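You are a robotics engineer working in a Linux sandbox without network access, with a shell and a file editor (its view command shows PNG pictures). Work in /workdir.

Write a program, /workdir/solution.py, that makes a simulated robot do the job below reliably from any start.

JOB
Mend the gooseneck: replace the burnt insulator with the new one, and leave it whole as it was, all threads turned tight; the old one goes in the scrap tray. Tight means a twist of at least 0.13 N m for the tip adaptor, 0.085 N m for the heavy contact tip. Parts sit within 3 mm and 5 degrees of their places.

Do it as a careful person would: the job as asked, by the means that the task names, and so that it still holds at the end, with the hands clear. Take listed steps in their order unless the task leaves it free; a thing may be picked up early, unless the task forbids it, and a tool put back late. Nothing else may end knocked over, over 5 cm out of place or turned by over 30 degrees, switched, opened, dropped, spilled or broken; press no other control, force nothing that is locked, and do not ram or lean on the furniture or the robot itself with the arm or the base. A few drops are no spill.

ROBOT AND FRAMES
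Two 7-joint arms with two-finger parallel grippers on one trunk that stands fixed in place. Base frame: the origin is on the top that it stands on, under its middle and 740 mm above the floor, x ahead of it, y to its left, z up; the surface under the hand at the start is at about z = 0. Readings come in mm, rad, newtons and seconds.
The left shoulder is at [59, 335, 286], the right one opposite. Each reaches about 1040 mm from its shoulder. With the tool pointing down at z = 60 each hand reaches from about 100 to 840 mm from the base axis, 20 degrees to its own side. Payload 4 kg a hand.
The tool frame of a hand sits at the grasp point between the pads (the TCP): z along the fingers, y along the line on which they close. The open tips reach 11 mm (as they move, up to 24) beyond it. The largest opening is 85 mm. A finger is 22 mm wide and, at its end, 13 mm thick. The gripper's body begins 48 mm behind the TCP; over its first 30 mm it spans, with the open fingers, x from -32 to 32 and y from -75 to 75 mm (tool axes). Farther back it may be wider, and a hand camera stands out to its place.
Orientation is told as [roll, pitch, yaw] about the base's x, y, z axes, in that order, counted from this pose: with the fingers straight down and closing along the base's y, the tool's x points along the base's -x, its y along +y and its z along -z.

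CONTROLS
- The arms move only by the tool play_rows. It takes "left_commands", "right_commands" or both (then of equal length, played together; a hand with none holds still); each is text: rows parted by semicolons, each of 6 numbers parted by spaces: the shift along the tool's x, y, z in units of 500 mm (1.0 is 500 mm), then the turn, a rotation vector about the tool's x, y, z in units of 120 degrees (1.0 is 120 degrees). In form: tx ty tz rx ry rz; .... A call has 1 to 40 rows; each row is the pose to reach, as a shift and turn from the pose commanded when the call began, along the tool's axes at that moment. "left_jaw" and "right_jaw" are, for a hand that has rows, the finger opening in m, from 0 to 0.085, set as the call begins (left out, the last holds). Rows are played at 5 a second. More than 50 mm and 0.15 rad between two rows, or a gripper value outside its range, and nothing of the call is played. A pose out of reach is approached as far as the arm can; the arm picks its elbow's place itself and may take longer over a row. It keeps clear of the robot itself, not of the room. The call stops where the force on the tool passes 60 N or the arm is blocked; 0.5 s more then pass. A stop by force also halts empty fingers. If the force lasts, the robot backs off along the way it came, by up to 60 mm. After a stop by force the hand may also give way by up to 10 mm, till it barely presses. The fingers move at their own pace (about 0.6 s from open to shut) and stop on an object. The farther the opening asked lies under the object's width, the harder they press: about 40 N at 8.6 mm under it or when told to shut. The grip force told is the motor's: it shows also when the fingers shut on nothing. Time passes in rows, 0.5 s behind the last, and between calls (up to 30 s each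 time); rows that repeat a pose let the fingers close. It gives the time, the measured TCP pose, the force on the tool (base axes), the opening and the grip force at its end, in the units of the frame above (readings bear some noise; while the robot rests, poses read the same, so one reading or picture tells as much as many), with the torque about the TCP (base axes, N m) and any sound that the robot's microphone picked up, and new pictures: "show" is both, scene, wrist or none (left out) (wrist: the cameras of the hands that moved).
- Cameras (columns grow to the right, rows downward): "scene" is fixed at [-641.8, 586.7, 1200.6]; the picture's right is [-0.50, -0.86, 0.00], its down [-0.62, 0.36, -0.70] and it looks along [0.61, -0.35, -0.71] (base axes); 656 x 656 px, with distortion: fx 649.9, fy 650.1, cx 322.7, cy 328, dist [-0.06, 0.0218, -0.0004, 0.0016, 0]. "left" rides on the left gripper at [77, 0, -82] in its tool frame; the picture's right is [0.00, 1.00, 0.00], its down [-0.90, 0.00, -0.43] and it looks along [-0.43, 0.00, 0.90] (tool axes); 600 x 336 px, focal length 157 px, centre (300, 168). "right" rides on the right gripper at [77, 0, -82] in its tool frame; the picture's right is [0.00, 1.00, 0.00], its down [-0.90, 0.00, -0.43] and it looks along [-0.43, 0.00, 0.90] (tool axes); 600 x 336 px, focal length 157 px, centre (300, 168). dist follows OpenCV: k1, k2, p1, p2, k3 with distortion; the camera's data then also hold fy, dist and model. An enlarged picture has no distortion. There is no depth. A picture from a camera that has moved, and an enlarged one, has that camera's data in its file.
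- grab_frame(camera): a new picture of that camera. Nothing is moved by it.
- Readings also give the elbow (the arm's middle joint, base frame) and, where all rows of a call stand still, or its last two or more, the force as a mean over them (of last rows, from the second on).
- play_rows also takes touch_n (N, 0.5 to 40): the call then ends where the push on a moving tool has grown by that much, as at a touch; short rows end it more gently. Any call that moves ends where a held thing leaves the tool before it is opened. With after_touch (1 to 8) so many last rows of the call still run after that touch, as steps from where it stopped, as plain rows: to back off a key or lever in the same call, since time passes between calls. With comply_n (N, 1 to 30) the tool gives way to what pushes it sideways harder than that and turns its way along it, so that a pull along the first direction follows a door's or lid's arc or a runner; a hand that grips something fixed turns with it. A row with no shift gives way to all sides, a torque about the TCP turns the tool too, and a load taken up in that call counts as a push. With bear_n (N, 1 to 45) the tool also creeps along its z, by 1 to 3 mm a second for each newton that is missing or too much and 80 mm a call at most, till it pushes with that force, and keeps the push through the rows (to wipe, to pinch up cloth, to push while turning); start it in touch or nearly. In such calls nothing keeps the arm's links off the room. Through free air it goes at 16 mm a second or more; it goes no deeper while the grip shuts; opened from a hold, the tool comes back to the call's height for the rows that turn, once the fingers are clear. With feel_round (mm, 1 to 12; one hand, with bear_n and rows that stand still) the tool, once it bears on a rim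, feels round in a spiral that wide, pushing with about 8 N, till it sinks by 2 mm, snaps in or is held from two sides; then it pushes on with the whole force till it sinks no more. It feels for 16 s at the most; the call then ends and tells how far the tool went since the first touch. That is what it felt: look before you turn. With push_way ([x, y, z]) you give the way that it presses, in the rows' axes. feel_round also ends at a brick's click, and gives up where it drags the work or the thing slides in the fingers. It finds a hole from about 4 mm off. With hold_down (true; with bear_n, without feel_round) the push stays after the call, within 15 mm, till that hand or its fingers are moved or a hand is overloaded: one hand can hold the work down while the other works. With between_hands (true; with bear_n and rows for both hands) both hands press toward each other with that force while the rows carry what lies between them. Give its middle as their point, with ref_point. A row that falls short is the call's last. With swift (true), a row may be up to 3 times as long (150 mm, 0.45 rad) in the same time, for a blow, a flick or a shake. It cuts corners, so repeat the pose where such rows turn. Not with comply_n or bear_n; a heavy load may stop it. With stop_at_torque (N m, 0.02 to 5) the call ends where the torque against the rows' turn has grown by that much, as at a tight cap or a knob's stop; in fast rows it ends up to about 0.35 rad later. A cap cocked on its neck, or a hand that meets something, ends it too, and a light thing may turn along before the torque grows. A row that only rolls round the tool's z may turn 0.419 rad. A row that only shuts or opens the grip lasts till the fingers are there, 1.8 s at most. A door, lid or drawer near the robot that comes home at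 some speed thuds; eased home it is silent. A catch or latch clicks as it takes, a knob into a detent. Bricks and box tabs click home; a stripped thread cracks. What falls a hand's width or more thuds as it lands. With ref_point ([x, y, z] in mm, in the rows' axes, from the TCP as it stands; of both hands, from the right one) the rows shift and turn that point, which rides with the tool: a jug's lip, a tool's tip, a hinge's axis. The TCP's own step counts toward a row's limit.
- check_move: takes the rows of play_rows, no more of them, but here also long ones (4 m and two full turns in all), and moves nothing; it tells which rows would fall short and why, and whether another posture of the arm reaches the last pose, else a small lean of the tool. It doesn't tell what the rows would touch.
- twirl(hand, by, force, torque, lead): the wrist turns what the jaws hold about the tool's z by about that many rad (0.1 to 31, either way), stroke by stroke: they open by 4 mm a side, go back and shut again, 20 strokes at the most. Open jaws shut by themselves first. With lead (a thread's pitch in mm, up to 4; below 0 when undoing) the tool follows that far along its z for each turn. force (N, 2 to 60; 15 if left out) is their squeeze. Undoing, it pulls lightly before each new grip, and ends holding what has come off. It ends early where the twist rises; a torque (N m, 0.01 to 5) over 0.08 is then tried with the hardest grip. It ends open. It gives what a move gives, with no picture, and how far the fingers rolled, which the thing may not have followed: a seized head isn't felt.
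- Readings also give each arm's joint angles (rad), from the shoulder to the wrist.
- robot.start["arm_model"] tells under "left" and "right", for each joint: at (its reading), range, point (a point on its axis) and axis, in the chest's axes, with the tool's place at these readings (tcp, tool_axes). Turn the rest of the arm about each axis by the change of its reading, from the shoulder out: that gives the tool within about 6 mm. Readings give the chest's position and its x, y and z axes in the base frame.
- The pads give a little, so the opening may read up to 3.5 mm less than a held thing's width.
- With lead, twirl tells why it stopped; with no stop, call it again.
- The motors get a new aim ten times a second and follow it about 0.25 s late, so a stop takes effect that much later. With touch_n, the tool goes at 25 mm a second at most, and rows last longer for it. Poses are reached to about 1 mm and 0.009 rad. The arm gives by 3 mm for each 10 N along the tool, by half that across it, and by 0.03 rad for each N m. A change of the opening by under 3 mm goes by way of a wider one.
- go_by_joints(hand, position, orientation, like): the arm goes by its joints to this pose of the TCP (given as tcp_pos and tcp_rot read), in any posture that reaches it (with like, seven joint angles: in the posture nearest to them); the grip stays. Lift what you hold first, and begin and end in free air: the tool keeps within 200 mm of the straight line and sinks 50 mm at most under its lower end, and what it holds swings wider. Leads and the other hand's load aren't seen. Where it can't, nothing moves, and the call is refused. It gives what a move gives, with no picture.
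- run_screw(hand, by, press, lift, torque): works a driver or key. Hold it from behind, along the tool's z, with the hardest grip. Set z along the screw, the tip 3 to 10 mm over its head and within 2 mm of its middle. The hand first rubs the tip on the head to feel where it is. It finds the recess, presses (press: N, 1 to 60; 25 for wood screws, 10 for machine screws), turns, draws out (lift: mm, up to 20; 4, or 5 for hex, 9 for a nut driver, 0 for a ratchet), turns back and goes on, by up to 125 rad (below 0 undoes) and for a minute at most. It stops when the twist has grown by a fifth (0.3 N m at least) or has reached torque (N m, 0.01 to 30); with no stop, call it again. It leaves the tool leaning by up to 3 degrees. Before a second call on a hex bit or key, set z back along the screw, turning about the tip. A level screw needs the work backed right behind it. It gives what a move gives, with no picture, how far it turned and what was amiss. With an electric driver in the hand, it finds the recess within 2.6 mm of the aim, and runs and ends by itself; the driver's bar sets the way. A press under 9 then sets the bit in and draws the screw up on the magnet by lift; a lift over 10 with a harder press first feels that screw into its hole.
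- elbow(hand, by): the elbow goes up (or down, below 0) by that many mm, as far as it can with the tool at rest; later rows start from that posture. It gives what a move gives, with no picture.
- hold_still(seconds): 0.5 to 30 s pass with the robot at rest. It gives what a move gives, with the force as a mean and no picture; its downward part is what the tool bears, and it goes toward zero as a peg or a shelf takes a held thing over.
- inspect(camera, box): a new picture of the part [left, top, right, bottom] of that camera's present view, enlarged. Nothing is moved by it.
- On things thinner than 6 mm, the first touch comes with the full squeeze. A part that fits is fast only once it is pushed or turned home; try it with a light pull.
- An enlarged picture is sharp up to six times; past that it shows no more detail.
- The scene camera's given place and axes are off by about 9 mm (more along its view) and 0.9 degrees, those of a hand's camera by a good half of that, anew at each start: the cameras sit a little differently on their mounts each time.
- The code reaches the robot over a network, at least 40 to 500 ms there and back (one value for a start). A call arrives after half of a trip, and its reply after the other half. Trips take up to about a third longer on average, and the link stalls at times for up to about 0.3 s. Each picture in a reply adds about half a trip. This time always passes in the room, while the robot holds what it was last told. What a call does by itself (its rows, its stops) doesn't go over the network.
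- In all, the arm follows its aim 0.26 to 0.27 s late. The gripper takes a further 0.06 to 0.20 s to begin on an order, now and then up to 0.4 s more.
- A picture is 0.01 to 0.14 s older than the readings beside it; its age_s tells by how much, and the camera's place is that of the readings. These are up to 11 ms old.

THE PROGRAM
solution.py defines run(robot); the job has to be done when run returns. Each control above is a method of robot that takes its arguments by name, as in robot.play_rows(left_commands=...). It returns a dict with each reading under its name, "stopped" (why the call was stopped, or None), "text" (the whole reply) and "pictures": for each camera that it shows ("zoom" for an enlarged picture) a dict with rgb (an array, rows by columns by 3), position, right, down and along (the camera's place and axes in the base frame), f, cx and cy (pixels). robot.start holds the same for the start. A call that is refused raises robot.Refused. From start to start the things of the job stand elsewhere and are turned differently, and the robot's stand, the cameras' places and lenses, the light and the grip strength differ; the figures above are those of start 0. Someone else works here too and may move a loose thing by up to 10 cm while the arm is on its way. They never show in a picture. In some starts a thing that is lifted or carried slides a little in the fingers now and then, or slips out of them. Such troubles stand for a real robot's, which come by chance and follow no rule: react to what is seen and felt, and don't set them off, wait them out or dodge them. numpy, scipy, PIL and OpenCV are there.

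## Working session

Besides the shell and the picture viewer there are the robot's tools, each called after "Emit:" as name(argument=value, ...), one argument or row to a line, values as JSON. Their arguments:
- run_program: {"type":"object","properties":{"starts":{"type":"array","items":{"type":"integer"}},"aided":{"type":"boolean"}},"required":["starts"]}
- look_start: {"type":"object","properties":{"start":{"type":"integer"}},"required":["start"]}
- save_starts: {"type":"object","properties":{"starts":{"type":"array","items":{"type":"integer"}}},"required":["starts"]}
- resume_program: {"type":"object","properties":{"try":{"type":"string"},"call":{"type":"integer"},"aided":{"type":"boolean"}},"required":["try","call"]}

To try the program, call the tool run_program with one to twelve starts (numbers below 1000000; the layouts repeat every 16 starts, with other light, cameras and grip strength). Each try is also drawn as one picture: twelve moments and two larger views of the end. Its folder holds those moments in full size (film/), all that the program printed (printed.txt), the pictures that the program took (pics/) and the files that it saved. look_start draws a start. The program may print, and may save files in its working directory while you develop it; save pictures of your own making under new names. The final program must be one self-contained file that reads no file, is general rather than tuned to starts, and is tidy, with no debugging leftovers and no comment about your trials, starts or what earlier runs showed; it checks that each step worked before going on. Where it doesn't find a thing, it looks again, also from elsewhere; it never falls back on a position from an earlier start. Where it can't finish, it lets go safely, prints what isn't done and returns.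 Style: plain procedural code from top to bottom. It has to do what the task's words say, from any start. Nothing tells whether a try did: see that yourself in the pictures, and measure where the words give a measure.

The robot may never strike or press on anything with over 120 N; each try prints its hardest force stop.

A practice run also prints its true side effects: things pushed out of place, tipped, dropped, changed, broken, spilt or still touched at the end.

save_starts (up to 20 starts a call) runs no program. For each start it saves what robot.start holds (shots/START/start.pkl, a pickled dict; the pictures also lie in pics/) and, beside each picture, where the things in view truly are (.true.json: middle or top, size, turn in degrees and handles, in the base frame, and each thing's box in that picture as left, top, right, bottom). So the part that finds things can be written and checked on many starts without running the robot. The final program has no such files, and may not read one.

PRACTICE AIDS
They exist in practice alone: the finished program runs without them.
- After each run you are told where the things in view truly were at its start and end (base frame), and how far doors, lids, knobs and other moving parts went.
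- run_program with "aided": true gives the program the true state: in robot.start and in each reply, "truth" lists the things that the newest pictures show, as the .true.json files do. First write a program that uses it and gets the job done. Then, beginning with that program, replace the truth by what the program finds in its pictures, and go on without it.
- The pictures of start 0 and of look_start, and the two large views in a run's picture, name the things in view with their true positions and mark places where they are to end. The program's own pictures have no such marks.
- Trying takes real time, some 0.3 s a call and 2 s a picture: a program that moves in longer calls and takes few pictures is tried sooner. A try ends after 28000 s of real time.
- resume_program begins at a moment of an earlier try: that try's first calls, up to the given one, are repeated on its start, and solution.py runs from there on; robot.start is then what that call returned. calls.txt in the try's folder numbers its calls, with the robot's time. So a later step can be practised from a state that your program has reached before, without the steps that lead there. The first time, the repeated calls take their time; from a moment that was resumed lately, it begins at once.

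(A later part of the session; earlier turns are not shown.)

Emit:
run_program(
  starts=[0,1,3,13],
  aided=true,
)

```text
start 0: the program ran to its end; ended at 20 s after 58 calls; force stops 0; side effects: none; picture: runs/014_start0/film.png
truly, at the start (base frame, mm): insulator middle [153.0, 58.0, 8.0], turned -95.0 degrees; push-on nozzle middle [42.0, 155.0, 165.0], turned -90.0 degrees; scrap top [82.0, -179.0, 4.0], turned -124.0 degrees; leaflet middle [272.0, 398.0, 133.0], turned -78.0 degrees
truly, at the end (base frame, mm): insulator middle [153.0, 58.0, 8.0], turned -95.0 degrees; spatter guard middle [42.0, 155.0, 178.0], turned -90.0 degrees; heavy contact tip middle [42.0, 155.0, 182.0], turned -90.0 degrees; push-on nozzle middle [42.0, 155.0, 165.0], turned -90.0 degrees; scrap top [82.0, -179.0, 4.0], turned -124.0 degrees; leaflet middle [272.0, 398.0, 133.0], turned -78.0 degrees; inlet guide middle [-48.0, -125.0, 20.0], turned -92.0 degrees; grooved drive roll middle [292.0, -5.0, 10.0], turned -96.0 degrees; scrap tray middle [82.0, -179.0, 13.0], turned -124.0 degrees
 4.3 [319.7 -20.1 379.7] err [-0.3 -0.1 -0.3] [1.28 1.53 1.7 ] F [0.0, 0.0, -0.2] w 85.0 []
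 5.6 [319.5  30.5 378.8] err [-0.5  0.5 -1.2] [1.28 1.53 1.7 ] F [0.3, -1.0, 1.0] w 85.0 []
 8.0 [ 40.  155.4 300.9] err [-2.   0.4  0.9] [-2.99 -2.02 -1.3 ] F [0.2, -0.2, 0.8] w 85.0 []
free 300   .   .   .   x  
free 245   .   .   .   x  
free 197 .............xxxx
free 151 .............xxxx
 12.1 [ 40.7 155.2 290.8] err [-1.3  0.2  0.8] [-2.98 -2.02  0.7 ] F [1.3, -0.6, -0.6] w 85.0 []
 13.8 [ 41.5 155.3 290.9] err [-0.5  0.3  0.9] [4.37 0.96 3.51] F [0.4, 0.4, 0.1] w 85.0 []
 17.5 [ 41.6 154.4 249.7] err [-0.4 -0.6 -0.3] [ 1.58 -1.23 -2.3 ] F [0.1, 0.3, -0.2] w 85.0 []
 20.1 [ 41.8 155.5 239.5] err [-0.2  0.5 -0.5] [ 3.8  -2.36 -0.48] F [0.0, 0.4, 0.1] w 85.0 []

start 1: the program ran to its end; ended at 29 s after 58 calls; force stops 0; side effects: none; picture: runs/014_start1/film.png
truly, at the start (base frame, mm): insulator middle [190.0, -135.0, 8.0], turned 34.0 degrees; push-on nozzle middle [108.0, -205.0, 165.0], turned 90.0 degrees; scrap top [72.0, 135.0, 4.0], turned 103.0 degrees; inlet guide middle [198.0, 75.0, 20.0], turned 88.0 degrees
truly, at the end (base frame, mm): insulator middle [190.0, -135.0, 8.0], turned 34.0 degrees; spatter guard middle [108.0, -205.0, 178.0], turned 90.0 degrees; heavy contact tip middle [108.0, -205.0, 182.0], turned 90.0 degrees; push-on nozzle middle [108.0, -205.0, 165.0], turned 90.0 degrees; scrap top [72.0, 135.0, 4.0], turned 103.0 degrees; inlet guide middle [198.0, 75.0, 20.0], turned 88.0 degrees; leaflet middle [-134.0, -446.0, 133.0], turned 91.0 degrees; grooved drive roll middle [-142.0, -45.0, 10.0], turned 84.0 degrees; scrap tray middle [72.0, 135.0, 13.0], turned 103.0 degrees
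 4.4 [319.5  19.6 380.1] err [-0.5 -0.4  0.1] [-1.29  1.53  2.3 ] F [0.5, -0.4, -0.3] w 85.1 []
 6.1 [319.7 -30.2 379.7] err [-0.3 -0.2 -0.3] [1.53 1.29 0.3 ] F [-0.9, 0.1, -0.9] w 85.1 []
 9.6 [ 109.7 -204.8  299.9] err [ 1.7  0.2 -0.1] [ 1.99  0.23 -2.09] F [-0.3, 0.1, -0.8] w 85.1 []
free 300   x   .   .   .  
free 245   x   x   .   .  
free 197 xxxx.xxxx..x.....
free 151 xxxxxxxxxx.......
 21.0 [ 109.1 -205.2  289.5] err [ 1.1 -0.2 -0.5] [ 1.99  0.23 -2.09] F [-0.4, -0.5, 0.2] w 85.1 []
 23.4 [ 108.5 -205.   290.5] err [0.5 0.  0.5] [-2.75 -0.65 -1.09] F [-0.5, 0.4, -0.4] w 85.1 []
 26.4 [ 107.4 -205.6  268.9] err [-0.6 -0.6 18.9] [  2.66   1.18 826.91] F [-0.4, -0.7, 0.8] w 85.1 ['left hand out of reach, approached as far as the arm can: row 8 (row 8: the arm would meet the other arm; short by 3.0 mm and 0.14 rad)']
 28.5 [ 108.8 -204.8  239.5] err [ 0.8  0.2 -0.5] [-0.44  1.95  4.91] F [0.2, -0.2, -0.3] w 85.1 []

start 3: the program ran to its end; ended at 46 s after 60 calls; force stops 0; side effects: none; picture: runs/014_start3/film.png
truly, at the start (base frame, mm): insulator middle [286.0, 198.0, 8.0], turned 152.0 degrees; heavy contact tip middle [210.0, 292.0, 182.0], turned -135.0 degrees; push-on nozzle middle [210.0, 292.0, 165.0], turned -135.0 degrees; scrap top [173.0, 74.0, 4.0], turned -122.0 degrees; grooved drive roll middle [274.0, 2.0, 10.0], turned -141.0 degrees; leaflet middle [565.0, 223.0, 133.0], turned -150.0 degrees
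truly, at the end (base frame, mm): insulator middle [286.0, 198.0, 8.0], turned 152.0 degrees; spatter guard middle [210.0, 292.0, 178.0], turned -135.0 degrees; heavy contact tip middle [210.0, 292.0, 182.0], turned -135.0 degrees; push-on nozzle middle [210.0, 292.0, 165.0], turned -135.0 degrees; scrap top [173.0, 74.0, 4.0], turned -122.0 degrees; scrap tray middle [173.0, 74.0, 13.0], turned -122.0 degrees; inlet guide middle [-52.0, 158.0, 20.0], turned -137.0 degrees; grooved drive roll middle [274.0, 2.0, 10.0], turned -141.0 degrees; leaflet middle [565.0, 223.0, 133.0], turned -150.0 degrees
 4.4 [320.7 -20.5 380.3] err [ 0.7 -0.5  0.3] [1.03 4.35 1.7 ] F [0.0, -0.2, -0.5] w 85.4 []
 6.5 [321.7  31.1 381.3] err [1.7 1.1 1.3] [-0.5   5.63  3.69] F [0.7, 0.0, -0.5] w 85.4 []
 10.6 [331.4 519.8 432.9] err [ 2.96 -2.14  2.9 ] [-1.67 -1.1  -3.14] F [0.5, 0.0, 0.2] w 85.3 []
 12.7 [202.  619.5 432.8] err [ 23.  -18.3   2.8] [  4.5   -2.19 -90.28] F [-0.2, -0.1, -1.0] w 85.3 ['left hand out of reach, approached as far as the arm can: row 5 (row 5: joint 1 at its end (1 is at the shoulder); short by 30.0 mm and 0.087 rad)']
 18.9 [234.4 231.9 318.4] err [ 24.4 -60.1  18.4] [ -3.26  -1.57 255.25] F [-1.2, 0.1, 0.8] w 85.4 ['right hand out of reach, approached as far as the arm can: row 8 (row 8: the arm would meet the other arm; short by 34.0 mm and 0.122 rad)']
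free 300   x   x   x   x  
free 245   x   x   x   x  
free 197 xxxxxxxxxxxxxxxxx
free 151 xxxxxxxxxxxxxxxxx
 35.9 [234.4 232.1 319.3] err [ 24.4 -59.9  29.3] [ -2.26  -1.71 255.25] F [-0.2, -0.2, 0.4] w 85.4 ['right hand out of reach, approached as far as the arm can: row 1 (row 1: the arm would meet the other arm; short by 34.0 mm and 0.122 rad)']
 39.5 [231.7 238.6 314.8] err [ 21.7 -53.4  24.8] [   0.      0.   1024.25] F [0.6, 0.2, -0.2] w 85.4 ['right hand out of reach, approached as far as the arm can: row 2 (row 2: the arm would meet the other arm; short by 7.0 mm and 0.122 rad)']
 42.7 [212.6 285.2 263.3] err [ 2.6 -6.8 13.3] [  -2.55   -1.59 -152.56] F [-0.2, 0.4, -0.2] w 85.4 ['right hand out of reach, approached as far as the arm can: row 6 (row 6: the arm would meet the other arm; short by 18.0 mm and 0.157 rad)']
 44.9 [212.7 285.1 261.2] err [ 2.7 -6.9 21.2] [  6.02   5.29 784.42] F [0.0, 0.0, -0.4] w 85.4 ['right hand out of reach, approached as far as the arm can: row 1 (row 1: the arm would meet the other arm; short by 2.0 mm and 0.052 rad)']

start 13: the program ran to its end; ended at 31 s after 60 calls; force stops 0; side effects: none; picture: runs/014_start13/film.png
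truly, at the start (base frame, mm): insulator middle [241.0, -220.0, 8.0], turned 135.0 degrees; heavy contact tip middle [203.0, -285.0, 182.0], turned -45.0 degrees; push-on nozzle middle [203.0, -285.0, 165.0], turned -45.0 degrees; scrap top [424.0, -359.0, 4.0], turned -40.0 degrees; leaflet middle [251.0, 27.0, 133.0], turned -42.0 degrees; inlet guide middle [337.0, -547.0, 20.0], turned -47.0 degrees; grooved drive roll middle [493.0, -221.0, 10.0], turned -51.0 degrees; scrap tray middle [424.0, -359.0, 13.0], turned -40.0 degrees
truly, at the end (base frame, mm): insulator middle [241.0, -220.0, 8.0], turned 135.0 degrees; spatter guard middle [203.0, -285.0, 178.0], turned -45.0 degrees; heavy contact tip middle [203.0, -285.0, 182.0], turned -45.0 degrees; push-on nozzle middle [203.0, -285.0, 165.0], turned -45.0 degrees; scrap top [424.0, -359.0, 4.0], turned -40.0 degrees; scrap tray middle [424.0, -359.0, 13.0], turned -40.0 degrees; leaflet middle [251.0, 27.0, 133.0], turned -42.0 degrees; inlet guide middle [337.0, -547.0, 20.0], turned -47.0 degrees; grooved drive roll middle [493.0, -221.0, 10.0], turned -51.0 degrees
 4.3 [320.6  20.3 380.4] err [0.6 0.3 0.4] [-0.24 -2.82  2.3 ] F [-0.5, -0.9, 0.1] w 85.3 []
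 5.9 [321.3 -31.  379.7] err [ 1.3 -1.  -0.3] [ 1.29 -1.53  0.3 ] F [-0.4, 0.1, -0.7] w 85.3 []
 7.8 [ 274.2 -578.5  430. ] err [-0.38  2.21  0.  ] [ 3.44  1.08 -0.77] F [0.3, 0.0, -0.3] w 85.1 []
 9.1 [ 192.2 -628.5  429.2] err [-4.07  2.05 -0.8 ] [ 5.91 -3.75 -2.54] F [-1.3, -1.1, 0.1] w 85.1 []
 11.8 [ 202.4 -284.2  298.9] err [-0.6  0.8 -1.1] [0.91 4.38 3.92] F [-0.1, 0.1, -1.2] w 85.3 []
free 300   x   .   .   .  
free 245   x   .   .   .  
free 197 xxxxx............
free 151 xxxxx............
 21.3 [ 202.5 -284.   288.7] err [-0.5  1.  -1.3] [-1.02  3.87  2.93] F [0.1, -0.4, -0.7] w 85.3 []
 23.7 [ 202.6 -284.9  289.6] err [-0.4  0.1 -0.4] [-0.8  -1.83  5.93] F [-0.2, -0.4, 0.9] w 85.3 []
 27.8 [ 202.7 -284.   251.4] err [-0.3  1.   1.4] [-3.2   2.4  -1.26] F [0.5, -1.0, 0.3] w 85.3 []
 30.9 [ 203.4 -285.9  240.1] err [ 0.4 -0.9  0.1] [-3.28  3.04  1.93] F [-0.7, -0.6, 0.5] w 85.3 []
```

```bash
cd /workdir; ls runs | tail -4; for d in $(ls -d runs/* | tail -4); do echo $d; cut -c1-260 $d/printed.txt | sed 's/F \[[^]]*\]//'; done
```

```text
014_start0
014_start1
014_start13
014_start3
runs/014_start0
 4.3 [319.7 -20.1 379.7] err [-0.3 -0.1 -0.3] [1.28 1.53 1.7 ]  w 85.0 []
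 5.6 [319.5  30.5 378.8] err [-0.5  0.5 -1.2] [1.28 1.53 1.7 ]  w 85.0 []
 8.0 [ 40.  155.4 300.9] err [-2.   0.4  0.9] [-2.99 -2.02 -1.3 ]  w 85.0 []
free 300   .   .   .   x  
free 245   .   .   .   x  
free 197 .............xxxx
free 151 .............xxxx
 12.1 [ 40.7 155.2 290.8] err [-1.3  0.2  0.8] [-2.98 -2.02  0.7 ]  w 85.0 []
 13.8 [ 41.5 155.3 290.9] err [-0.5  0.3  0.9] [4.37 0.96 3.51]  w 85.0 []
 17.5 [ 41.6 154.4 249.7] err [-0.4 -0.6 -0.3] [ 1.58 -1.23 -2.3 ]  w 85.0 []
 20.1 [ 41.8 155.5 239.5] err [-0.2  0.5 -0.5] [ 3.8  -2.36 -0.48]  w 85.0 []
runs/014_start1
 4.4 [319.5  19.6 380.1] err [-0.5 -0.4  0.1] [-1.29  1.53  2.3 ]  w 85.1 []
 6.1 [319.7 -30.2 379.7] err [-0.3 -0.2 -0.3] [1.53 1.29 0.3 ]  w 85.1 []
 9.6 [ 109.7 -204.8  299.9] err [ 1.7  0.2 -0.1] [ 1.99  0.23 -2.09]  w 85.1 []
free 300   x   .   .   .  
free 245   x   x   .   .  
free 197 xxxx.xxxx..x.....
free 151 xxxxxxxxxx.......
 21.0 [ 109.1 -205.2  289.5] err [ 1.1 -0.2 -0.5] [ 1.99  0.23 -2.09]  w 85.1 []
 23.4 [ 108.5 -205.   290.5] err [0.5 0.  0.5] [-2.75 -0.65 -1.09]  w 85.1 []
 26.4 [ 107.4 -205.6  268.9] err [-0.6 -0.6 18.9] [  2.66   1.18 826.91]  w 85.1 ['left hand out of reach, approached as far as the arm can: row 8 (row 8: the arm would meet the other arm; short by 3.0 mm and 0.14 rad)']
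 28.5 [ 108.8 -204.8  239.5] err [ 0.8  0.2 -0.5] [-0.44  1.95  4.91]  w 85.1 []
runs/014_start13
 4.3 [320.6  20.3 380.4] err [0.6 0.3 0.4] [-0.24 -2.82  2.3 ]  w 85.3 []
 5.9 [321.3 -31.  379.7] err [ 1.3 -1.  -0.3] [ 1.29 -1.53  0.3 ]  w 85.3 []
 7.8 [ 274.2 -578.5  430. ] err [-0.38  2.21  0.  ] [ 3.44  1.08 -0.77]  w 85.1 []
 9.1 [ 192.2 -628.5  429.2] err [-4.07  2.05 -0.8 ] [ 5.91 -3.75 -2.54]  w 85.1 []
 11.8 [ 202.4 -284.2  298.9] err [-0.6  0.8 -1.1] [0.91 4.38 3.92]  w 85.3 []
free 300   x   .   .   .  
free 245   x   .   .   .  
free 197 xxxxx............
free 151 xxxxx............
 21.3 [ 202.5 -284.   288.7] err [-0.5  1.  -1.3] [-1.02  3.87  2.93]  w 85.3 []
 23.7 [ 202.6 -284.9  289.6] err [-0.4  0.1 -0.4] [-0.8  -1.83  5.93]  w 85.3 []
 27.8 [ 202.7 -284.   251.4] err [-0.3  1.   1.4] [-3.2   2.4  -1.26]  w 85.3 []
 30.9 [ 203.4 -285.9  240.1] err [ 0.4 -0.9  0.1] [-3.28  3.04  1.93]  w 85.3 []
runs/014_start3
 4.4 [320.7 -20.5 380.3] err [ 0.7 -0.5  0.3] [1.03 4.35 1.7 ]  w 85.4 []
 6.5 [321.7  31.1 381.3] err [1.7 1.1 1.3] [-0.5   5.63  3.69]  w 85.4 []
 10.6 [331.4 519.8 432.9] err [ 2.96 -2.14  2.9 ] [-1.67 -1.1  -3.14]  w 85.3 []
 12.7 [202.  619.5 432.8] err [ 23.  -18.3   2.8] [  4.5   -2.19 -90.28]  w 85.3 ['left hand out of reach, approached as far as the arm can: row 5 (row 5: joint 1 at its end (1 is at the shoulder); short by 30.0 mm and 0.087 rad)']
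 18.9 [234.4 231.9 318.4] err [ 24.4 -60.1  18.4] [ -3.26  -1.57 255.25]  w 85.4 ['right hand out of reach, approached as far as the arm can: row 8 (row 8: the arm would meet the other arm; short by 34.0 mm and 0.122 rad)']
free 300   x   x   x   x  
free 245   x   x   x   x  
free 197 xxxxxxxxxxxxxxxxx
free 151 xxxxxxxxxxxxxxxxx
 35.9 [234.4 232.1 319.3] err [ 24.4 -59.9  29.3] [ -2.26  -1.71 255.25]  w 85.4 ['right hand out of reach, approached as far as the arm can: row 1 (row 1: the arm would meet the other arm; short by 34.0 mm and 0.122 rad)']
 39.5 [231.7 238.6 314.8] err [ 21.7 -53.4  24.8] [   0.      0.   1024.25]  w 85.4 ['right hand out of reach, approached as far as the arm can: row 2 (row 2: the arm would meet the other arm; short by 7.0 mm and 0.122 rad)']
 42.7 [212.6 285.2 263.3] err [ 2.6 -6.8 13.3] [  -2.55   -1.59 -152.56]  w 85.4 ['right hand out of reach, approached as far as the arm can: row 6 (row 6: the arm would meet the other arm; short by 18.0 mm and 0.157 rad)']
 44.9 [212.7 285.1 261.2] err [ 2.7 -6.9 21.2] [  6.02   5.29 784.42]  w 85.4 ['right hand out of reach, approached as far as the arm can: row 1 (row 1: the arm would meet the other arm; short by 2.0 mm and 0.052 rad)']
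```

```bash
cd /workdir; ls runs/014_start3; python3 -c "
import pickle
for i in range(16):
    s=pickle.load(open(f'shots/{i}/start.pkl','rb'))
    print(i,s['left_joint angles'],s['right_joint angles'])
"; python3 - <<'E'
import pickle
from PIL import Image
im=Image.new('RGB',(1800,336*3))
for r,d in enumerate(['014_start0','014_start1','014_start13']):
    P={p['tag']:p for p in pickle.load(open(f'runs/{d}/pics.pkl','rb'))}
    for c,t in enumerate(['s1','n0','n1']): im.paste(Image.fromarray(P[t]['rgb']),(600*c,336*r))
im.save('pics/a.png')
E
```

```text
calls.txt
film
film.png
pics
pics.pkl
printed.txt
solution.py
0 [-0.127, 0.089, 0.489, 1.421, -0.042, 1.641, -2.531] [0.878, 0.445, 0.065, 0.784, -0.03, 1.915, 2.313]
1 [0.869, 0.482, -0.084, 1.058, 0.038, 1.604, 2.199] [-0.398, 0.168, 0.302, 1.44, -0.049, 1.541, -2.445]
2 [0.693, 0.405, -0.234, 0.883, 0.096, 1.862, 2.26] [-0.026, 0.115, 0.572, 1.517, -0.063, 1.529, -2.543]
3 [-1.438, -0.305, -0.92, 1.545, -0.248, 1.778, -2.653] [0.867, 0.449, -0.019, 0.937, 0.009, 1.756, 2.258]
4 [0.613, 0.52, -0.159, 0.998, 0.079, 1.627, 2.395] [-0.155, 0.058, 0.4, 1.429, -0.023, 1.658, -2.588]
5 [0.777, 0.588, 0.112, 0.723, -0.065, 1.833, 2.44] [-0.066, 0.108, 0.496, 1.494, -0.051, 1.553, -2.581]
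6 [0.892, 0.501, 0.021, 0.688, -0.01, 1.953, 2.264] [0.007, 0.007, 0.244, 1.374, -0.002, 1.761, -2.904]
7 [0.775, 0.658, -0.072, 0.752, 0.044, 1.731, 2.316] [0.258, 0.182, 0.808, 1.433, -0.131, 1.583, -2.601]
8 [0.902, 0.469, 0.099, 0.719, -0.049, 1.953, 2.311] [-0.721, -0.073, -0.239, 1.412, -0.017, 1.799, -2.662]
9 [0.581, 0.524, -0.218, 0.998, 0.108, 1.628, 2.377] [0.38, 0.195, 1.009, 1.374, -0.166, 1.662, -2.538]
10 [-1.016, -0.096, -0.489, 1.593, -0.045, 1.632, -2.615] [0.949, 0.48, 0.072, 0.974, -0.035, 1.688, 2.253]
11 [0.915, 0.476, 0.012, 0.97, -0.005, 1.693, 2.238] [-0.101, 0.093, 0.55, 1.349, -0.049, 1.714, -2.499]
12 [0.756, 0.564, 0.045, 0.916, -0.024, 1.662, 2.423] [1.251, -0.312, 0.586, 1.543, 0.178, 1.857, 2.505]
13 [0.827, 0.442, -0.094, 1.121, 0.04, 1.58, 2.231] [-0.286, 0.257, 0.41, 1.339, -0.101, 1.569, -2.457]
14 [0.525, 0.59, -0.438, 0.923, 0.239, 1.669, 2.267] [-0.895, -0.108, -0.335, 1.56, -0.035, 1.682, -2.583]
15 [1.772, -0.459, 1.073, 1.627, 0.405, 1.733, 2.464] [0.688, 0.522, -0.026, 0.986, 0.012, 1.632, 2.433]
```

View /workdir/pics/a.png

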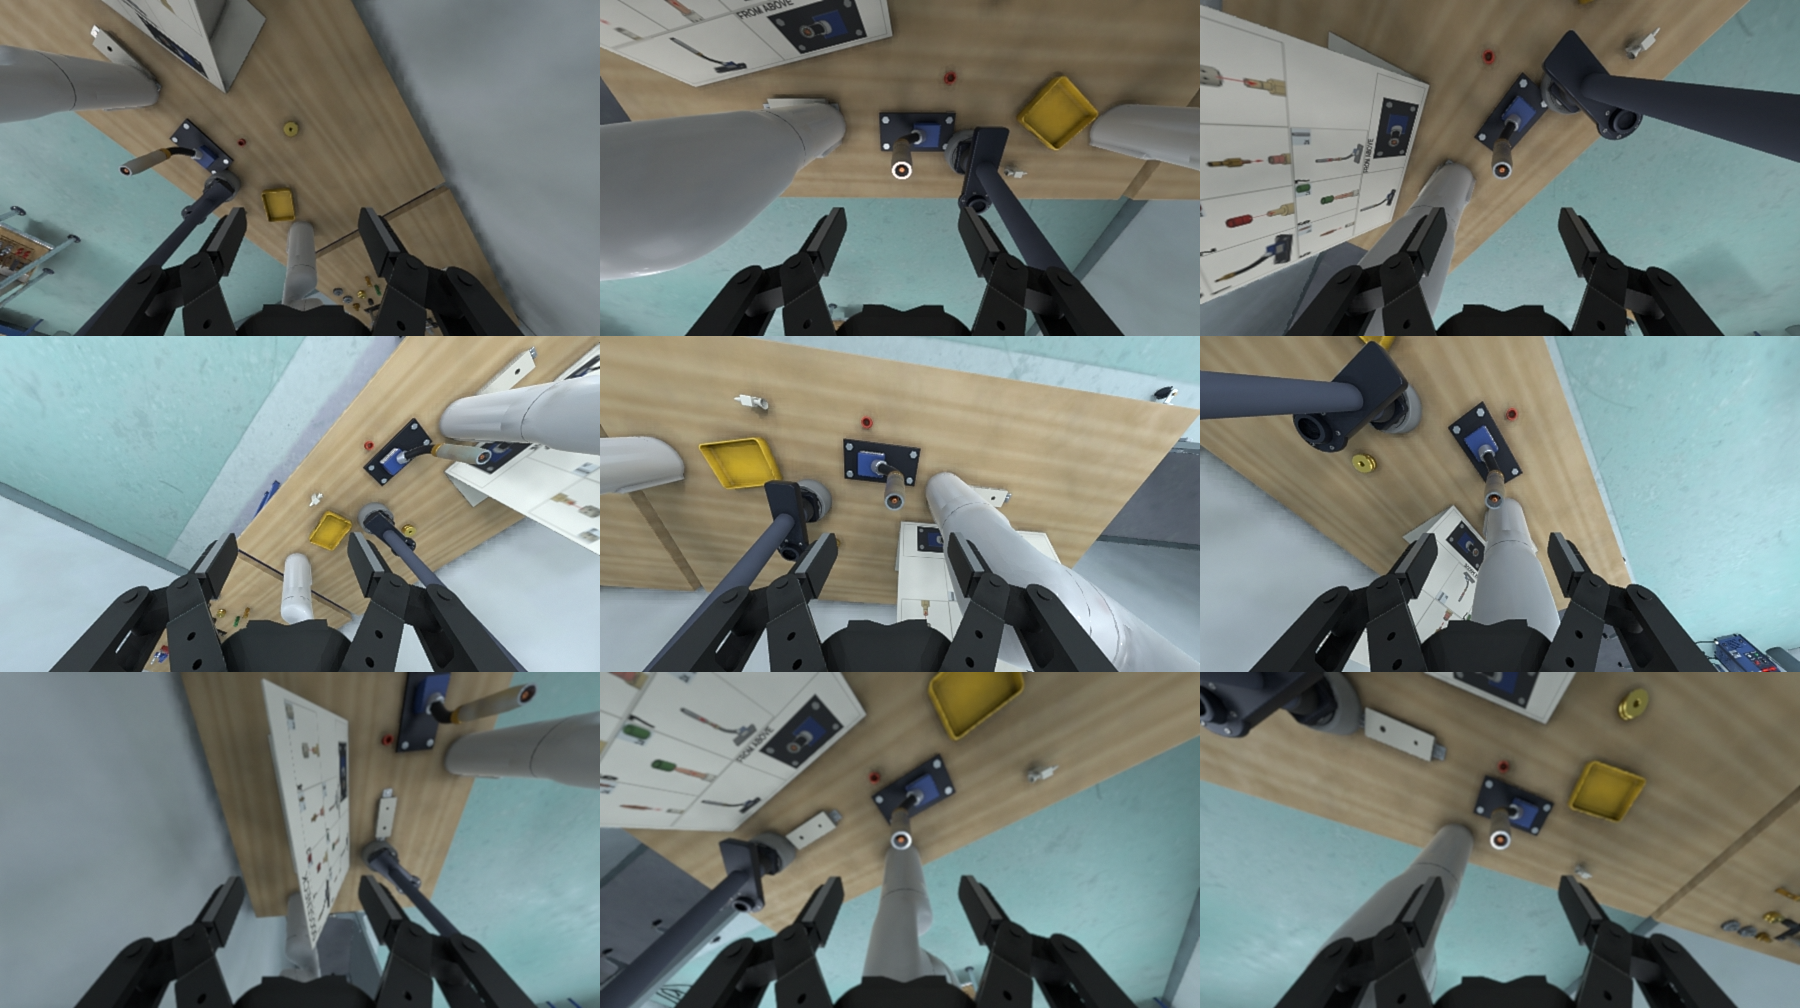

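```bash
cd /workdir; ls; ls runs; cat dev/base2.py; cat mk2.sh; cat sheet.py
```

```text
dev
mk.sh
mk2.sh
pics
runs
sheet.py
shots
solution.py
start0
002_start1
003_start15
004_start4
005_start14
006_start14
007_start14
008_start14
009_start14
010_start14
011_start14
012_start14
013_start14
014_start0
014_start1
014_start13
014_start3
import numpy as np, cv2, pickle, time
from types import SimpleNamespace
from scipy.spatial.transform import Rotation as Rot
np.set_printoptions(precision=2, suppress=True, linewidth=200)
R0 = np.diag([-1.0, 1.0, -1.0])
W = SimpleNamespace(robot=None, read={}, aim={}, pics=[])
BASE = {'left': np.array([60., 330.]), 'right': np.array([60., -330.])}
def call(name, **args):
    reply = getattr(W.robot, name)(**args)
    W.read.update({k: v for k, v in reply.items() if k != 'pictures'})
    return reply
def pose(h):
    return np.array(W.read[h + '_tcp_pos'], float), Rot.from_euler('xyz', W.read[h + '_tcp_rot']).as_matrix() @ R0
def down(yaw):
    return Rot.from_euler('z', yaw).as_matrix() @ R0
def az(h, p):
    return np.arctan2(p[1] - BASE[h][1], p[0] - BASE[h][0])
def rho_of(h):
    p, Q = W.aim[h]
    return (np.arctan2(-Q[1, 0], -Q[0, 0]) - az(h, p)) % (2 * np.pi)
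def txt(h, poses):
    p0, Q0 = W.aim[h]
    return '; '.join(' '.join('%.6f' % v for v in np.r_[Q0.T @ (p - p0) / 500, Rot.from_matrix(Q0.T @ Q).as_rotvec() / np.radians(120)]) for p, Q in poses)
def line(h, a, b, step=45., turn=0.14):
    a = np.array(a, float); b = np.array(b, float)
    ya, yb = a[3] + az(h, a), b[3] + az(h, b)
    d = np.linalg.norm(a[:3] - b[:3])
    n = max(1, int(np.ceil(max(d / step, abs(ya - yb) / (turn if d > 0.01 else 0.4)))))
    return [(a[:3] + (b[:3] - a[:3]) * i / n, down(ya + (yb - ya) * i / n)) for i in range(1, n + 1)]
def play(h, poses, jaw=None, tag='', **kw):
    if jaw is not None: kw[h + '_jaw'] = jaw / 1000
    r = call('play_rows', **{h + '_commands': txt(h, poses)}, **kw)
    p, Q = pose(h)
    bad = r['stopped'] or 'out of reach' in r['text']
    e = p - poses[-1][0]; w = Rot.from_matrix(Q @ poses[-1][1].T).as_rotvec() * 1000
    print(tag, r['time_s'], p, 'err', e, w, 'F', r[h + '_force'], 'w', r[h + '_grip_width'], [l[:150] for l in r['text'].split('\n') if not l.startswith(('time', 'left_', 'right_', 'chest')) and 'allow' not in l])
    W.aim[h] = (p, poses[-1][1] if np.linalg.norm(w) < 15 else Q) if bad else poses[-1]
    return r
def go(h, p, rho=None, hold=0, step=45., **kw):
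    a = np.r_[W.aim[h][0], rho_of(h)]
    if rho is None: rho = (a[3] + az(h, a) - az(h, p))
    rows = line(h, a, np.r_[p, rho], step)
    rows += rows[-1:] * hold
    for i in range(0, len(rows), 40): r = play(h, rows[i:i + 40], **kw)
    return r
def begin(robot):
    W.robot = robot
    W.read.update({k: v for k, v in robot.start.items() if k != 'pictures'})
    for h in BASE:
        p, Q = pose(h)
        W.aim[h] = (p, down(np.arctan2(-Q[1, 0], -Q[0, 0])))
def snap(h, tag, box=None):
    if box is None: p = call('grab_frame', camera=h)['pictures'][h]
    else: p = call('inspect', camera=h, box=[int(b) for b in box])['pictures']['zoom']
    p = dict(p); p.update(tag=tag, hand=h, truth=W.read.get('truth'), read={k: v for k, v in W.read.items() if k not in ('truth', 'text', 'arm_model')})
    W.pics.append(p)
    return p
def pix(h, P):
    p, Q = pose(h)
    d = Q.T @ (np.array(P, float) - p) - [77, 0, -82]
    z = d @ [-0.43, 0, 0.9028]
    return 300 + 157.1 * d[1] / z, 168 + 157.1 * (d @ [-0.9028, 0, -0.43]) / z
def zoom(h, tag, P, half=50):
    u, v = pix(h, P); hv = half * 0.56
    u = np.clip(u, half, 600 - half); v = np.clip(v, hv, 336 - hv)
    return snap(h, tag, [round(u - half), round(v - hv), round(u - half) + 2 * half, round(v - hv) + 2 * hv])
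def truth(name):
    for t in W.read.get('truth', []):
        if t['name'] == name: return t
def T(*names):
    print('   T', '; '.join('%s %s %s %s' % (t['name'], t['centre'], t['yaw'], t['tilt']) for t in W.read.get('truth', []) if any(n in t['name'] for n in names or ('tip', 'diff', 'guard', 'nozzle', 'insul'))))
def dump():
    pickle.dump(W.pics, open('pics.pkl', 'wb'))
#!/bin/sh
cat /workdir/dev/base2.py - > /workdir/solution.py
import sys
from PIL import Image
def sheet(out, files, cols, w=None):
    ims=[Image.open(f).convert('RGB') for f in files]
    if w: ims=[i.resize((w,int(i.height*w/i.width)),Image.LANCZOS) for i in ims]
    W=max(i.width for i in ims);H=max(i.height for i in ims)
    rows=(len(ims)+cols-1)//cols
    s=Image.new('RGB',(W*cols,H*rows))
    for k,i in enumerate(ims): s.paste(i,((k%cols)*W,(k//cols)*H))
    s.save(out)
if __name__=='__main__':
    sheet(sys.argv[1],sys.argv[4:],int(sys.argv[2]),int(sys.argv[3]))
```

```bash
cd /workdir; ls shots/0 shots/0/pics; cat shots/0/pics/000_scene.true.json | head -c 5000; python3 -c "
import pickle
s=pickle.load(open('shots/0/start.pkl','rb'))
print(s.keys())
print(s['arm_model'])
for k,p in s['pictures'].items(): print(k,{a:(b if a!='rgb' else b.shape) for a,b in p.items()})
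"
```

```text
shots/0:
pics
start.pkl

shots/0/pics:
000_left.json
000_left.png
000_left.true.json
000_right.json
000_right.png
000_right.true.json
000_scene.json
000_scene.png
000_scene.true.json
{"time_s": 0.0, "things": [{"name": "insulator", "centre": [153.0, 58.0, 8.0], "size": [21.0, 21.0, 16.0], "yaw": -95.0, "tilt": 0, "foot_top_z": [0.0, 16.0], "box": [341, 389, 350, 400]}, {"name": "push-on nozzle", "centre": [42.0, 155.0, 165.0], "size": [28.0, 28.0, 80.0], "yaw": -90.0, "tilt": 0, "foot_top_z": [125.0, 205.0], "box": [328, 384, 342, 418]}, {"name": "scrap", "top": [82.0, -179.0, 4.0], "size": [124.0, 94.0], "yaw": -124.0}, {"name": "leaflet", "centre": [272.0, 398.0, 133.0], "size": [420.0, 193.0, 265.0], "yaw": -78.0, "tilt": 0, "foot_top_z": [0.0, 265.0], "box": [63, 304, 288, 501]}]}dict_keys(['stopped', 'text', 'time_s', 'left_tcp_pos', 'left_tcp_rot', 'left_force', 'left_moment', 'left_grip_width', 'left_grasp_force', 'left_joint angles', 'left_elbow', 'right_tcp_pos', 'right_tcp_rot', 'right_force', 'right_moment', 'right_grip_width', 'right_grasp_force', 'right_joint angles', 'right_elbow', 'chest position', 'chest axes', 'pictures', 'arm_model'])
{'left': {'at': [-0.12689, 0.08988, 0.48922, 1.42157, -0.04224, 1.64078, -2.53003], 'range': [[-3.05433, 3.05433], [-2.19911, 2.19911], [-3.05433, 3.05433], [0.03491, 2.53073], [-3.05433, 3.05433], [-2.04204, 2.04204], [-3.05433, 3.05433]], 'point': [[60.0, 330.0, -128.3], [59.3, 335.3, 0.0], [77.2, 344.0, 209.6], [99.6, 341.2, 418.8], [273.6, 455.4, 433.1], [360.2, 515.9, 440.5], [360.3, 515.8, 273.1]], 'axis': [[0.0, 0.0, -1.0], [-0.1266, 0.992, 0.0], [0.089, 0.0114, 0.996], [-0.5759, 0.8164, 0.0422], [0.8168, 0.5726, 0.0698], [-0.574, 0.8188, 0.0], [0.0, 0.0, -1.0]], 'slides': [False, False, False, False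, False, False, False], 'tcp': [360.3, 515.8, 131.0], 'tool_axes': [[-1.0, 0.0001, 0.0], [0.0001, 1.0, 0.0], [0.0, 0.0, -1.0]]}, 'right': {'at': [0.87755, 0.44454, 0.06423, 0.78278, -0.0295, 1.91393, 2.31186], 'range': [[-3.05433, 3.05433], [-2.19911, 2.19911], [-3.05433, 3.05433], [0.03491, 2.53073], [-3.05433, 3.05433], [-2.04204, 2.04204], [-3.05433, 3.05433]], 'point': [[60.0, -330.0, -128.3], [64.1, -333.4, 0.0], [126.9, -267.9, 190.0], [180.0, -194.0, 379.7], [307.8, -44.9, 449.8], [375.0, 28.8, 485.6], [375.0, 29.0, 318.1]], 'axis': [[0.0, 0.0, 1.0], [-0.7692, 0.639, 0.0], [-0.2748, -0.3308, -0.9028], [-0.7306, 0.6822, -0.0276], [-0.6357, -0.6944, -0.3373], [-0.7376, 0.6752, 0.0002], [-0.0005, -0.0008, 1.0]], 'slides': [False, False, False, False, False, False, False], 'tcp': [375.1, 29.2, 176.1], 'tool_axes': [[-1.0, 0.0001, -0.0005], [0.0001, 1.0, 0.0008], [0.0005, 0.0008, -1.0]]}}
scene {'position': array([-641.8,  586.7, 1200.6]), 'right': array([-0.5043, -0.8636,  0.    ]), 'down': array([-0.616 ,  0.3597, -0.7008]), 'along': array([ 0.6052, -0.3534, -0.7133]), 'f': 649.9, 'cx': 322.7, 'cy': 328.0, 'fy': 650.1, 'dist': array([-0.06  ,  0.0218, -0.0004,  0.0016,  0.    ]), 'model': 'radial', 'age_s': 0.125, 'rgb': (656, 656, 3)}
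right {'position': array([297.9,  28.5, 543.7]), 'right': array([ 1.e-03,  1.e+00, -2.e-04]), 'down': array([ 9.027e-01, -8.000e-04,  4.303e-01]), 'along': array([ 4.303e-01, -6.000e-04, -9.027e-01]), 'f': 157.1, 'cx': 300.0, 'cy': 168.0, 'age_s': 0.101, 'rgb': (336, 600, 3)}
left {'position': array([284.1, 516. , 498.5]), 'right': array([ 9.e-04,  1.e+00, -1.e-03]), 'down': array([ 9.028e-01, -4.000e-04,  4.300e-01]), 'along': array([ 0.43  , -0.0013, -0.9028]), 'f': 157.1, 'cx': 300.0, 'cy': 168.0, 'age_s': 0.108, 'rgb': (336, 600, 3)}
```

```bash
cd /workdir; python3 sheet.py pics/scenes_a.png 3 0 shots/0/pics/000_scene.png shots/1/pics/000_scene.png shots/3/pics/000_scene.png shots/4/pics/000_scene.png shots/13/pics/000_scene.png shots/14/pics/000_scene.png; python3 - <<'E'
import json,pickle,numpy as np
for s in range(16):
    st=pickle.load(open(f'shots/{s}/start.pkl','rb'))
    th={}
    for c in ['scene','left','right']:
        for t in json.load(open(f'shots/{s}/pics/000_{c}.true.json'))['things']:
            th.setdefault(t['name'],(t,[]))[1].append(c[0])
    print(s,'L',st['left_tcp_pos'],'R',st['right_tcp_pos'],'cam',st['pictures']['scene']['position'])
    print('   ',' | '.join('%s %s %s %s'%(n[:9],t.get('centre',t.get('top'))[:2],t.get('yaw'),''.join(c)) for n,(t,c) in th.items()))
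E
```

```text
0 L [360.4, 515.7, 416.9] R [375.2, 29.0, 461.8] cam [-641.8  586.7 1200.6]
    insulator [153.0, 58.0] -95.0 slr | push-on n [42.0, 155.0] -90.0 slr | scrap [82.0, -179.0] -124.0 slr | leaflet [272.0, 398.0] -78.0 slr
1 L [368.9, -72.9, 359.9] R [369.3, -559.5, 381.6] cam [ 331.8 -983.4  721. ]
    insulator [190.0, -135.0] 34.0 slr | push-on n [108.0, -205.0] 90.0 slr | scrap [72.0, 135.0] 103.0 slr | inlet gui [198.0, 75.0] 88.0 slr
2 L [376.1, -7.3, 454.4] R [375.0, -509.3, 380.0] cam [  248.  -1196.8   925.8]
    insulator [258.0, -177.0] -85.0 slr | push-on n [158.0, -155.0] 90.0 slr
3 L [309.8, 339.9, 439.5] R [373.0, 48.9, 413.1] cam [693.2 941.3 655.4]
    insulator [286.0, 198.0] 152.0 slr | heavy con [210.0, 292.0] -135.0 slr | push-on n [210.0, 292.0] -135.0 slr | scrap [173.0, 74.0] -122.0 slr | grooved d [274.0, 2.0] -141.0 slr | leaflet [565.0, 223.0] -150.0 slr
4 L [460.0, -3.8, 360.4] R [355.6, -498.5, 423.5] cam [-251.5 -190.   851.6]
    insulator [203.0, -194.0] 160.0 slr | heavy con [203.0, -285.0] -45.0 slr | push-on n [203.0, -285.0] -45.0 slr | scrap [442.0, -482.0] -56.0 slr | leaflet [319.0, -28.0] -41.0 slr | inlet gui [337.0, -547.0] -47.0 slr | grooved d [493.0, -221.0] -51.0 slr | scrap tra [442.0, -482.0] -56.0 slr
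5 L [458.7, -31.4, 406.6] R [377.6, -500.5, 388.6] cam [  398.3 -1269.7   903.5]
    insulator [306.0, -204.0] -3.0 slr | heavy con [203.0, -285.0] -45.0 slr | push-on n [203.0, -285.0] -45.0 slr | scrap [518.0, -395.0] -16.0 slr | leaflet [371.0, 20.0] -40.0 slr | inlet gui [337.0, -547.0] -47.0 slr | scrap tra [518.0, -395.0] -16.0 slr | grooved d [493.0, -221.0] -51.0 slr
6 L [372.4, -52.7, 462.4] R [365.8, -401.7, 456.6] cam [  769.3 -1434.5  1099. ]
    insulator [28.0, -184.0] -139.0 slr | push-on n [108.0, -205.0] 90.0 slr | scrap [86.0, 143.0] 86.0 slr
7 L [453.0, -78.8, 360.1] R [412.8, -472.0, 392.4] cam [-286.6 -249.2  878.5]
    insulator [226.0, -198.0] 55.0 slr | heavy con [203.0, -285.0] -45.0 slr | push-on n [203.0, -285.0] -45.0 slr | scrap [420.0, -362.0] -15.0 slr | leaflet [306.0, 50.0] -39.0 slr | grooved d [493.0, -221.0] -51.0 slr | inlet gui [337.0, -547.0] -47.0 slr | scrap tra [420.0, -362.0] -15.0 slr
8 L [374.4, -36.6, 468.4] R [307.1, -448.2, 467.1] cam [-102.3  -18.2  788. ]
    insulator [17.0, -106.0] 128.0 slr | heavy con [108.0, -205.0] 90.0 slr | push-on n [108.0, -205.0] 90.0 slr | scrap [106.0, 129.0] 88.0 slr
9 L [459.9, -2.6, 360.2] R [405.3, -478.2, 415.8] cam [557.9 505.1 778.3]
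    insulator [64.0, -121.0] -170.0 slr | push-on n [158.0, -155.0] 90.0 slr | scrap [96.0, 177.0] 56.0 slr | inlet gui [248.0, 125.0] 88.0 slr
10 L [306.5, 448.6, 413.7] R [369.3, 71.7, 386.1] cam [-452.3  153.3  743.4]
    insulator [31.0, 159.0] -153.0 slr | heavy con [210.0, 292.0] -135.0 slr | push-on n [210.0, 292.0] -135.0 slr | scrap [142.0, 45.0] -135.0 slr | leaflet [555.0, 228.0] -142.0 slr | grooved d [274.0, 2.0] -141.0 slr | scrap tra [142.0, 45.0] -135.0 slr
11 L [369.8, -69.1, 388.7] R [354.3, -521.9, 439.5] cam [ 637.3 -781.5  781.1]
    insulator [137.0, -255.0] -146.0 slr | heavy con [203.0, -285.0] -45.0 slr | push-on n [203.0, -285.0] -45.0 slr | scrap [435.0, -405.0] -6.0 slr | leaflet [309.0, 54.0] -30.0 slr | inlet gui [337.0, -547.0] -47.0 slr | grooved d [493.0, -221.0] -51.0 slr
12 L [458.6, -32.4, 360.4] R [265.0, -266.9, 467.8] cam [ 678.3 -729.7  818.8]
    insulator [308.0, -80.0] 30.0 slr | heavy con [158.0, -155.0] 90.0 slr | push-on n [158.0, -155.0] 90.0 slr | scrap [51.0, 172.0] 110.0 slr | inlet gui [248.0, 125.0] 88.0 slr
13 L [372.6, -51.3, 359.8] R [410.7, -560.1, 381.6] cam [ 261.4 -787.9  905.7]
    insulator [241.0, -220.0] 135.0 slr | heavy con [203.0, -285.0] -45.0 slr | push-on n [203.0, -285.0] -45.0 slr | scrap [424.0, -359.0] -40.0 slr | leaflet [251.0, 27.0] -42.0 slr | inlet gui [337.0, -547.0] -47.0 slr | grooved d [493.0, -221.0] -51.0 slr | scrap tra [424.0, -359.0] -40.0 slr
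14 L [459.5, -25.5, 360.3] R [294.5, -456.6, 429.0] cam [ 585.3 -834.3  754.5]
    insulator [313.0, -461.0] -149.0 slr | heavy con [203.0, -285.0] -45.0 slr | push-on n [203.0, -285.0] -45.0 slr | scrap [433.0, -331.0] -64.0 slr | leaflet [361.0, 58.0] -33.0 slr | grooved d [493.0, -221.0] -51.0 slr | inlet gui [337.0, -547.0] -47.0 slr
15 L [342.3, 307.1, 409.4] R [460.0, 8.6, 360.7] cam [-661.1 1101.7  432.5]
    insulator [195.0, 49.0] 13.0 slr | push-on n [92.0, 105.0] -90.0 slr | scrap [100.0, -129.0] 97.0 slr | leaflet [290.0, 414.0] -90.0 slr | grooved d [342.0, -55.0] -96.0 slr
```

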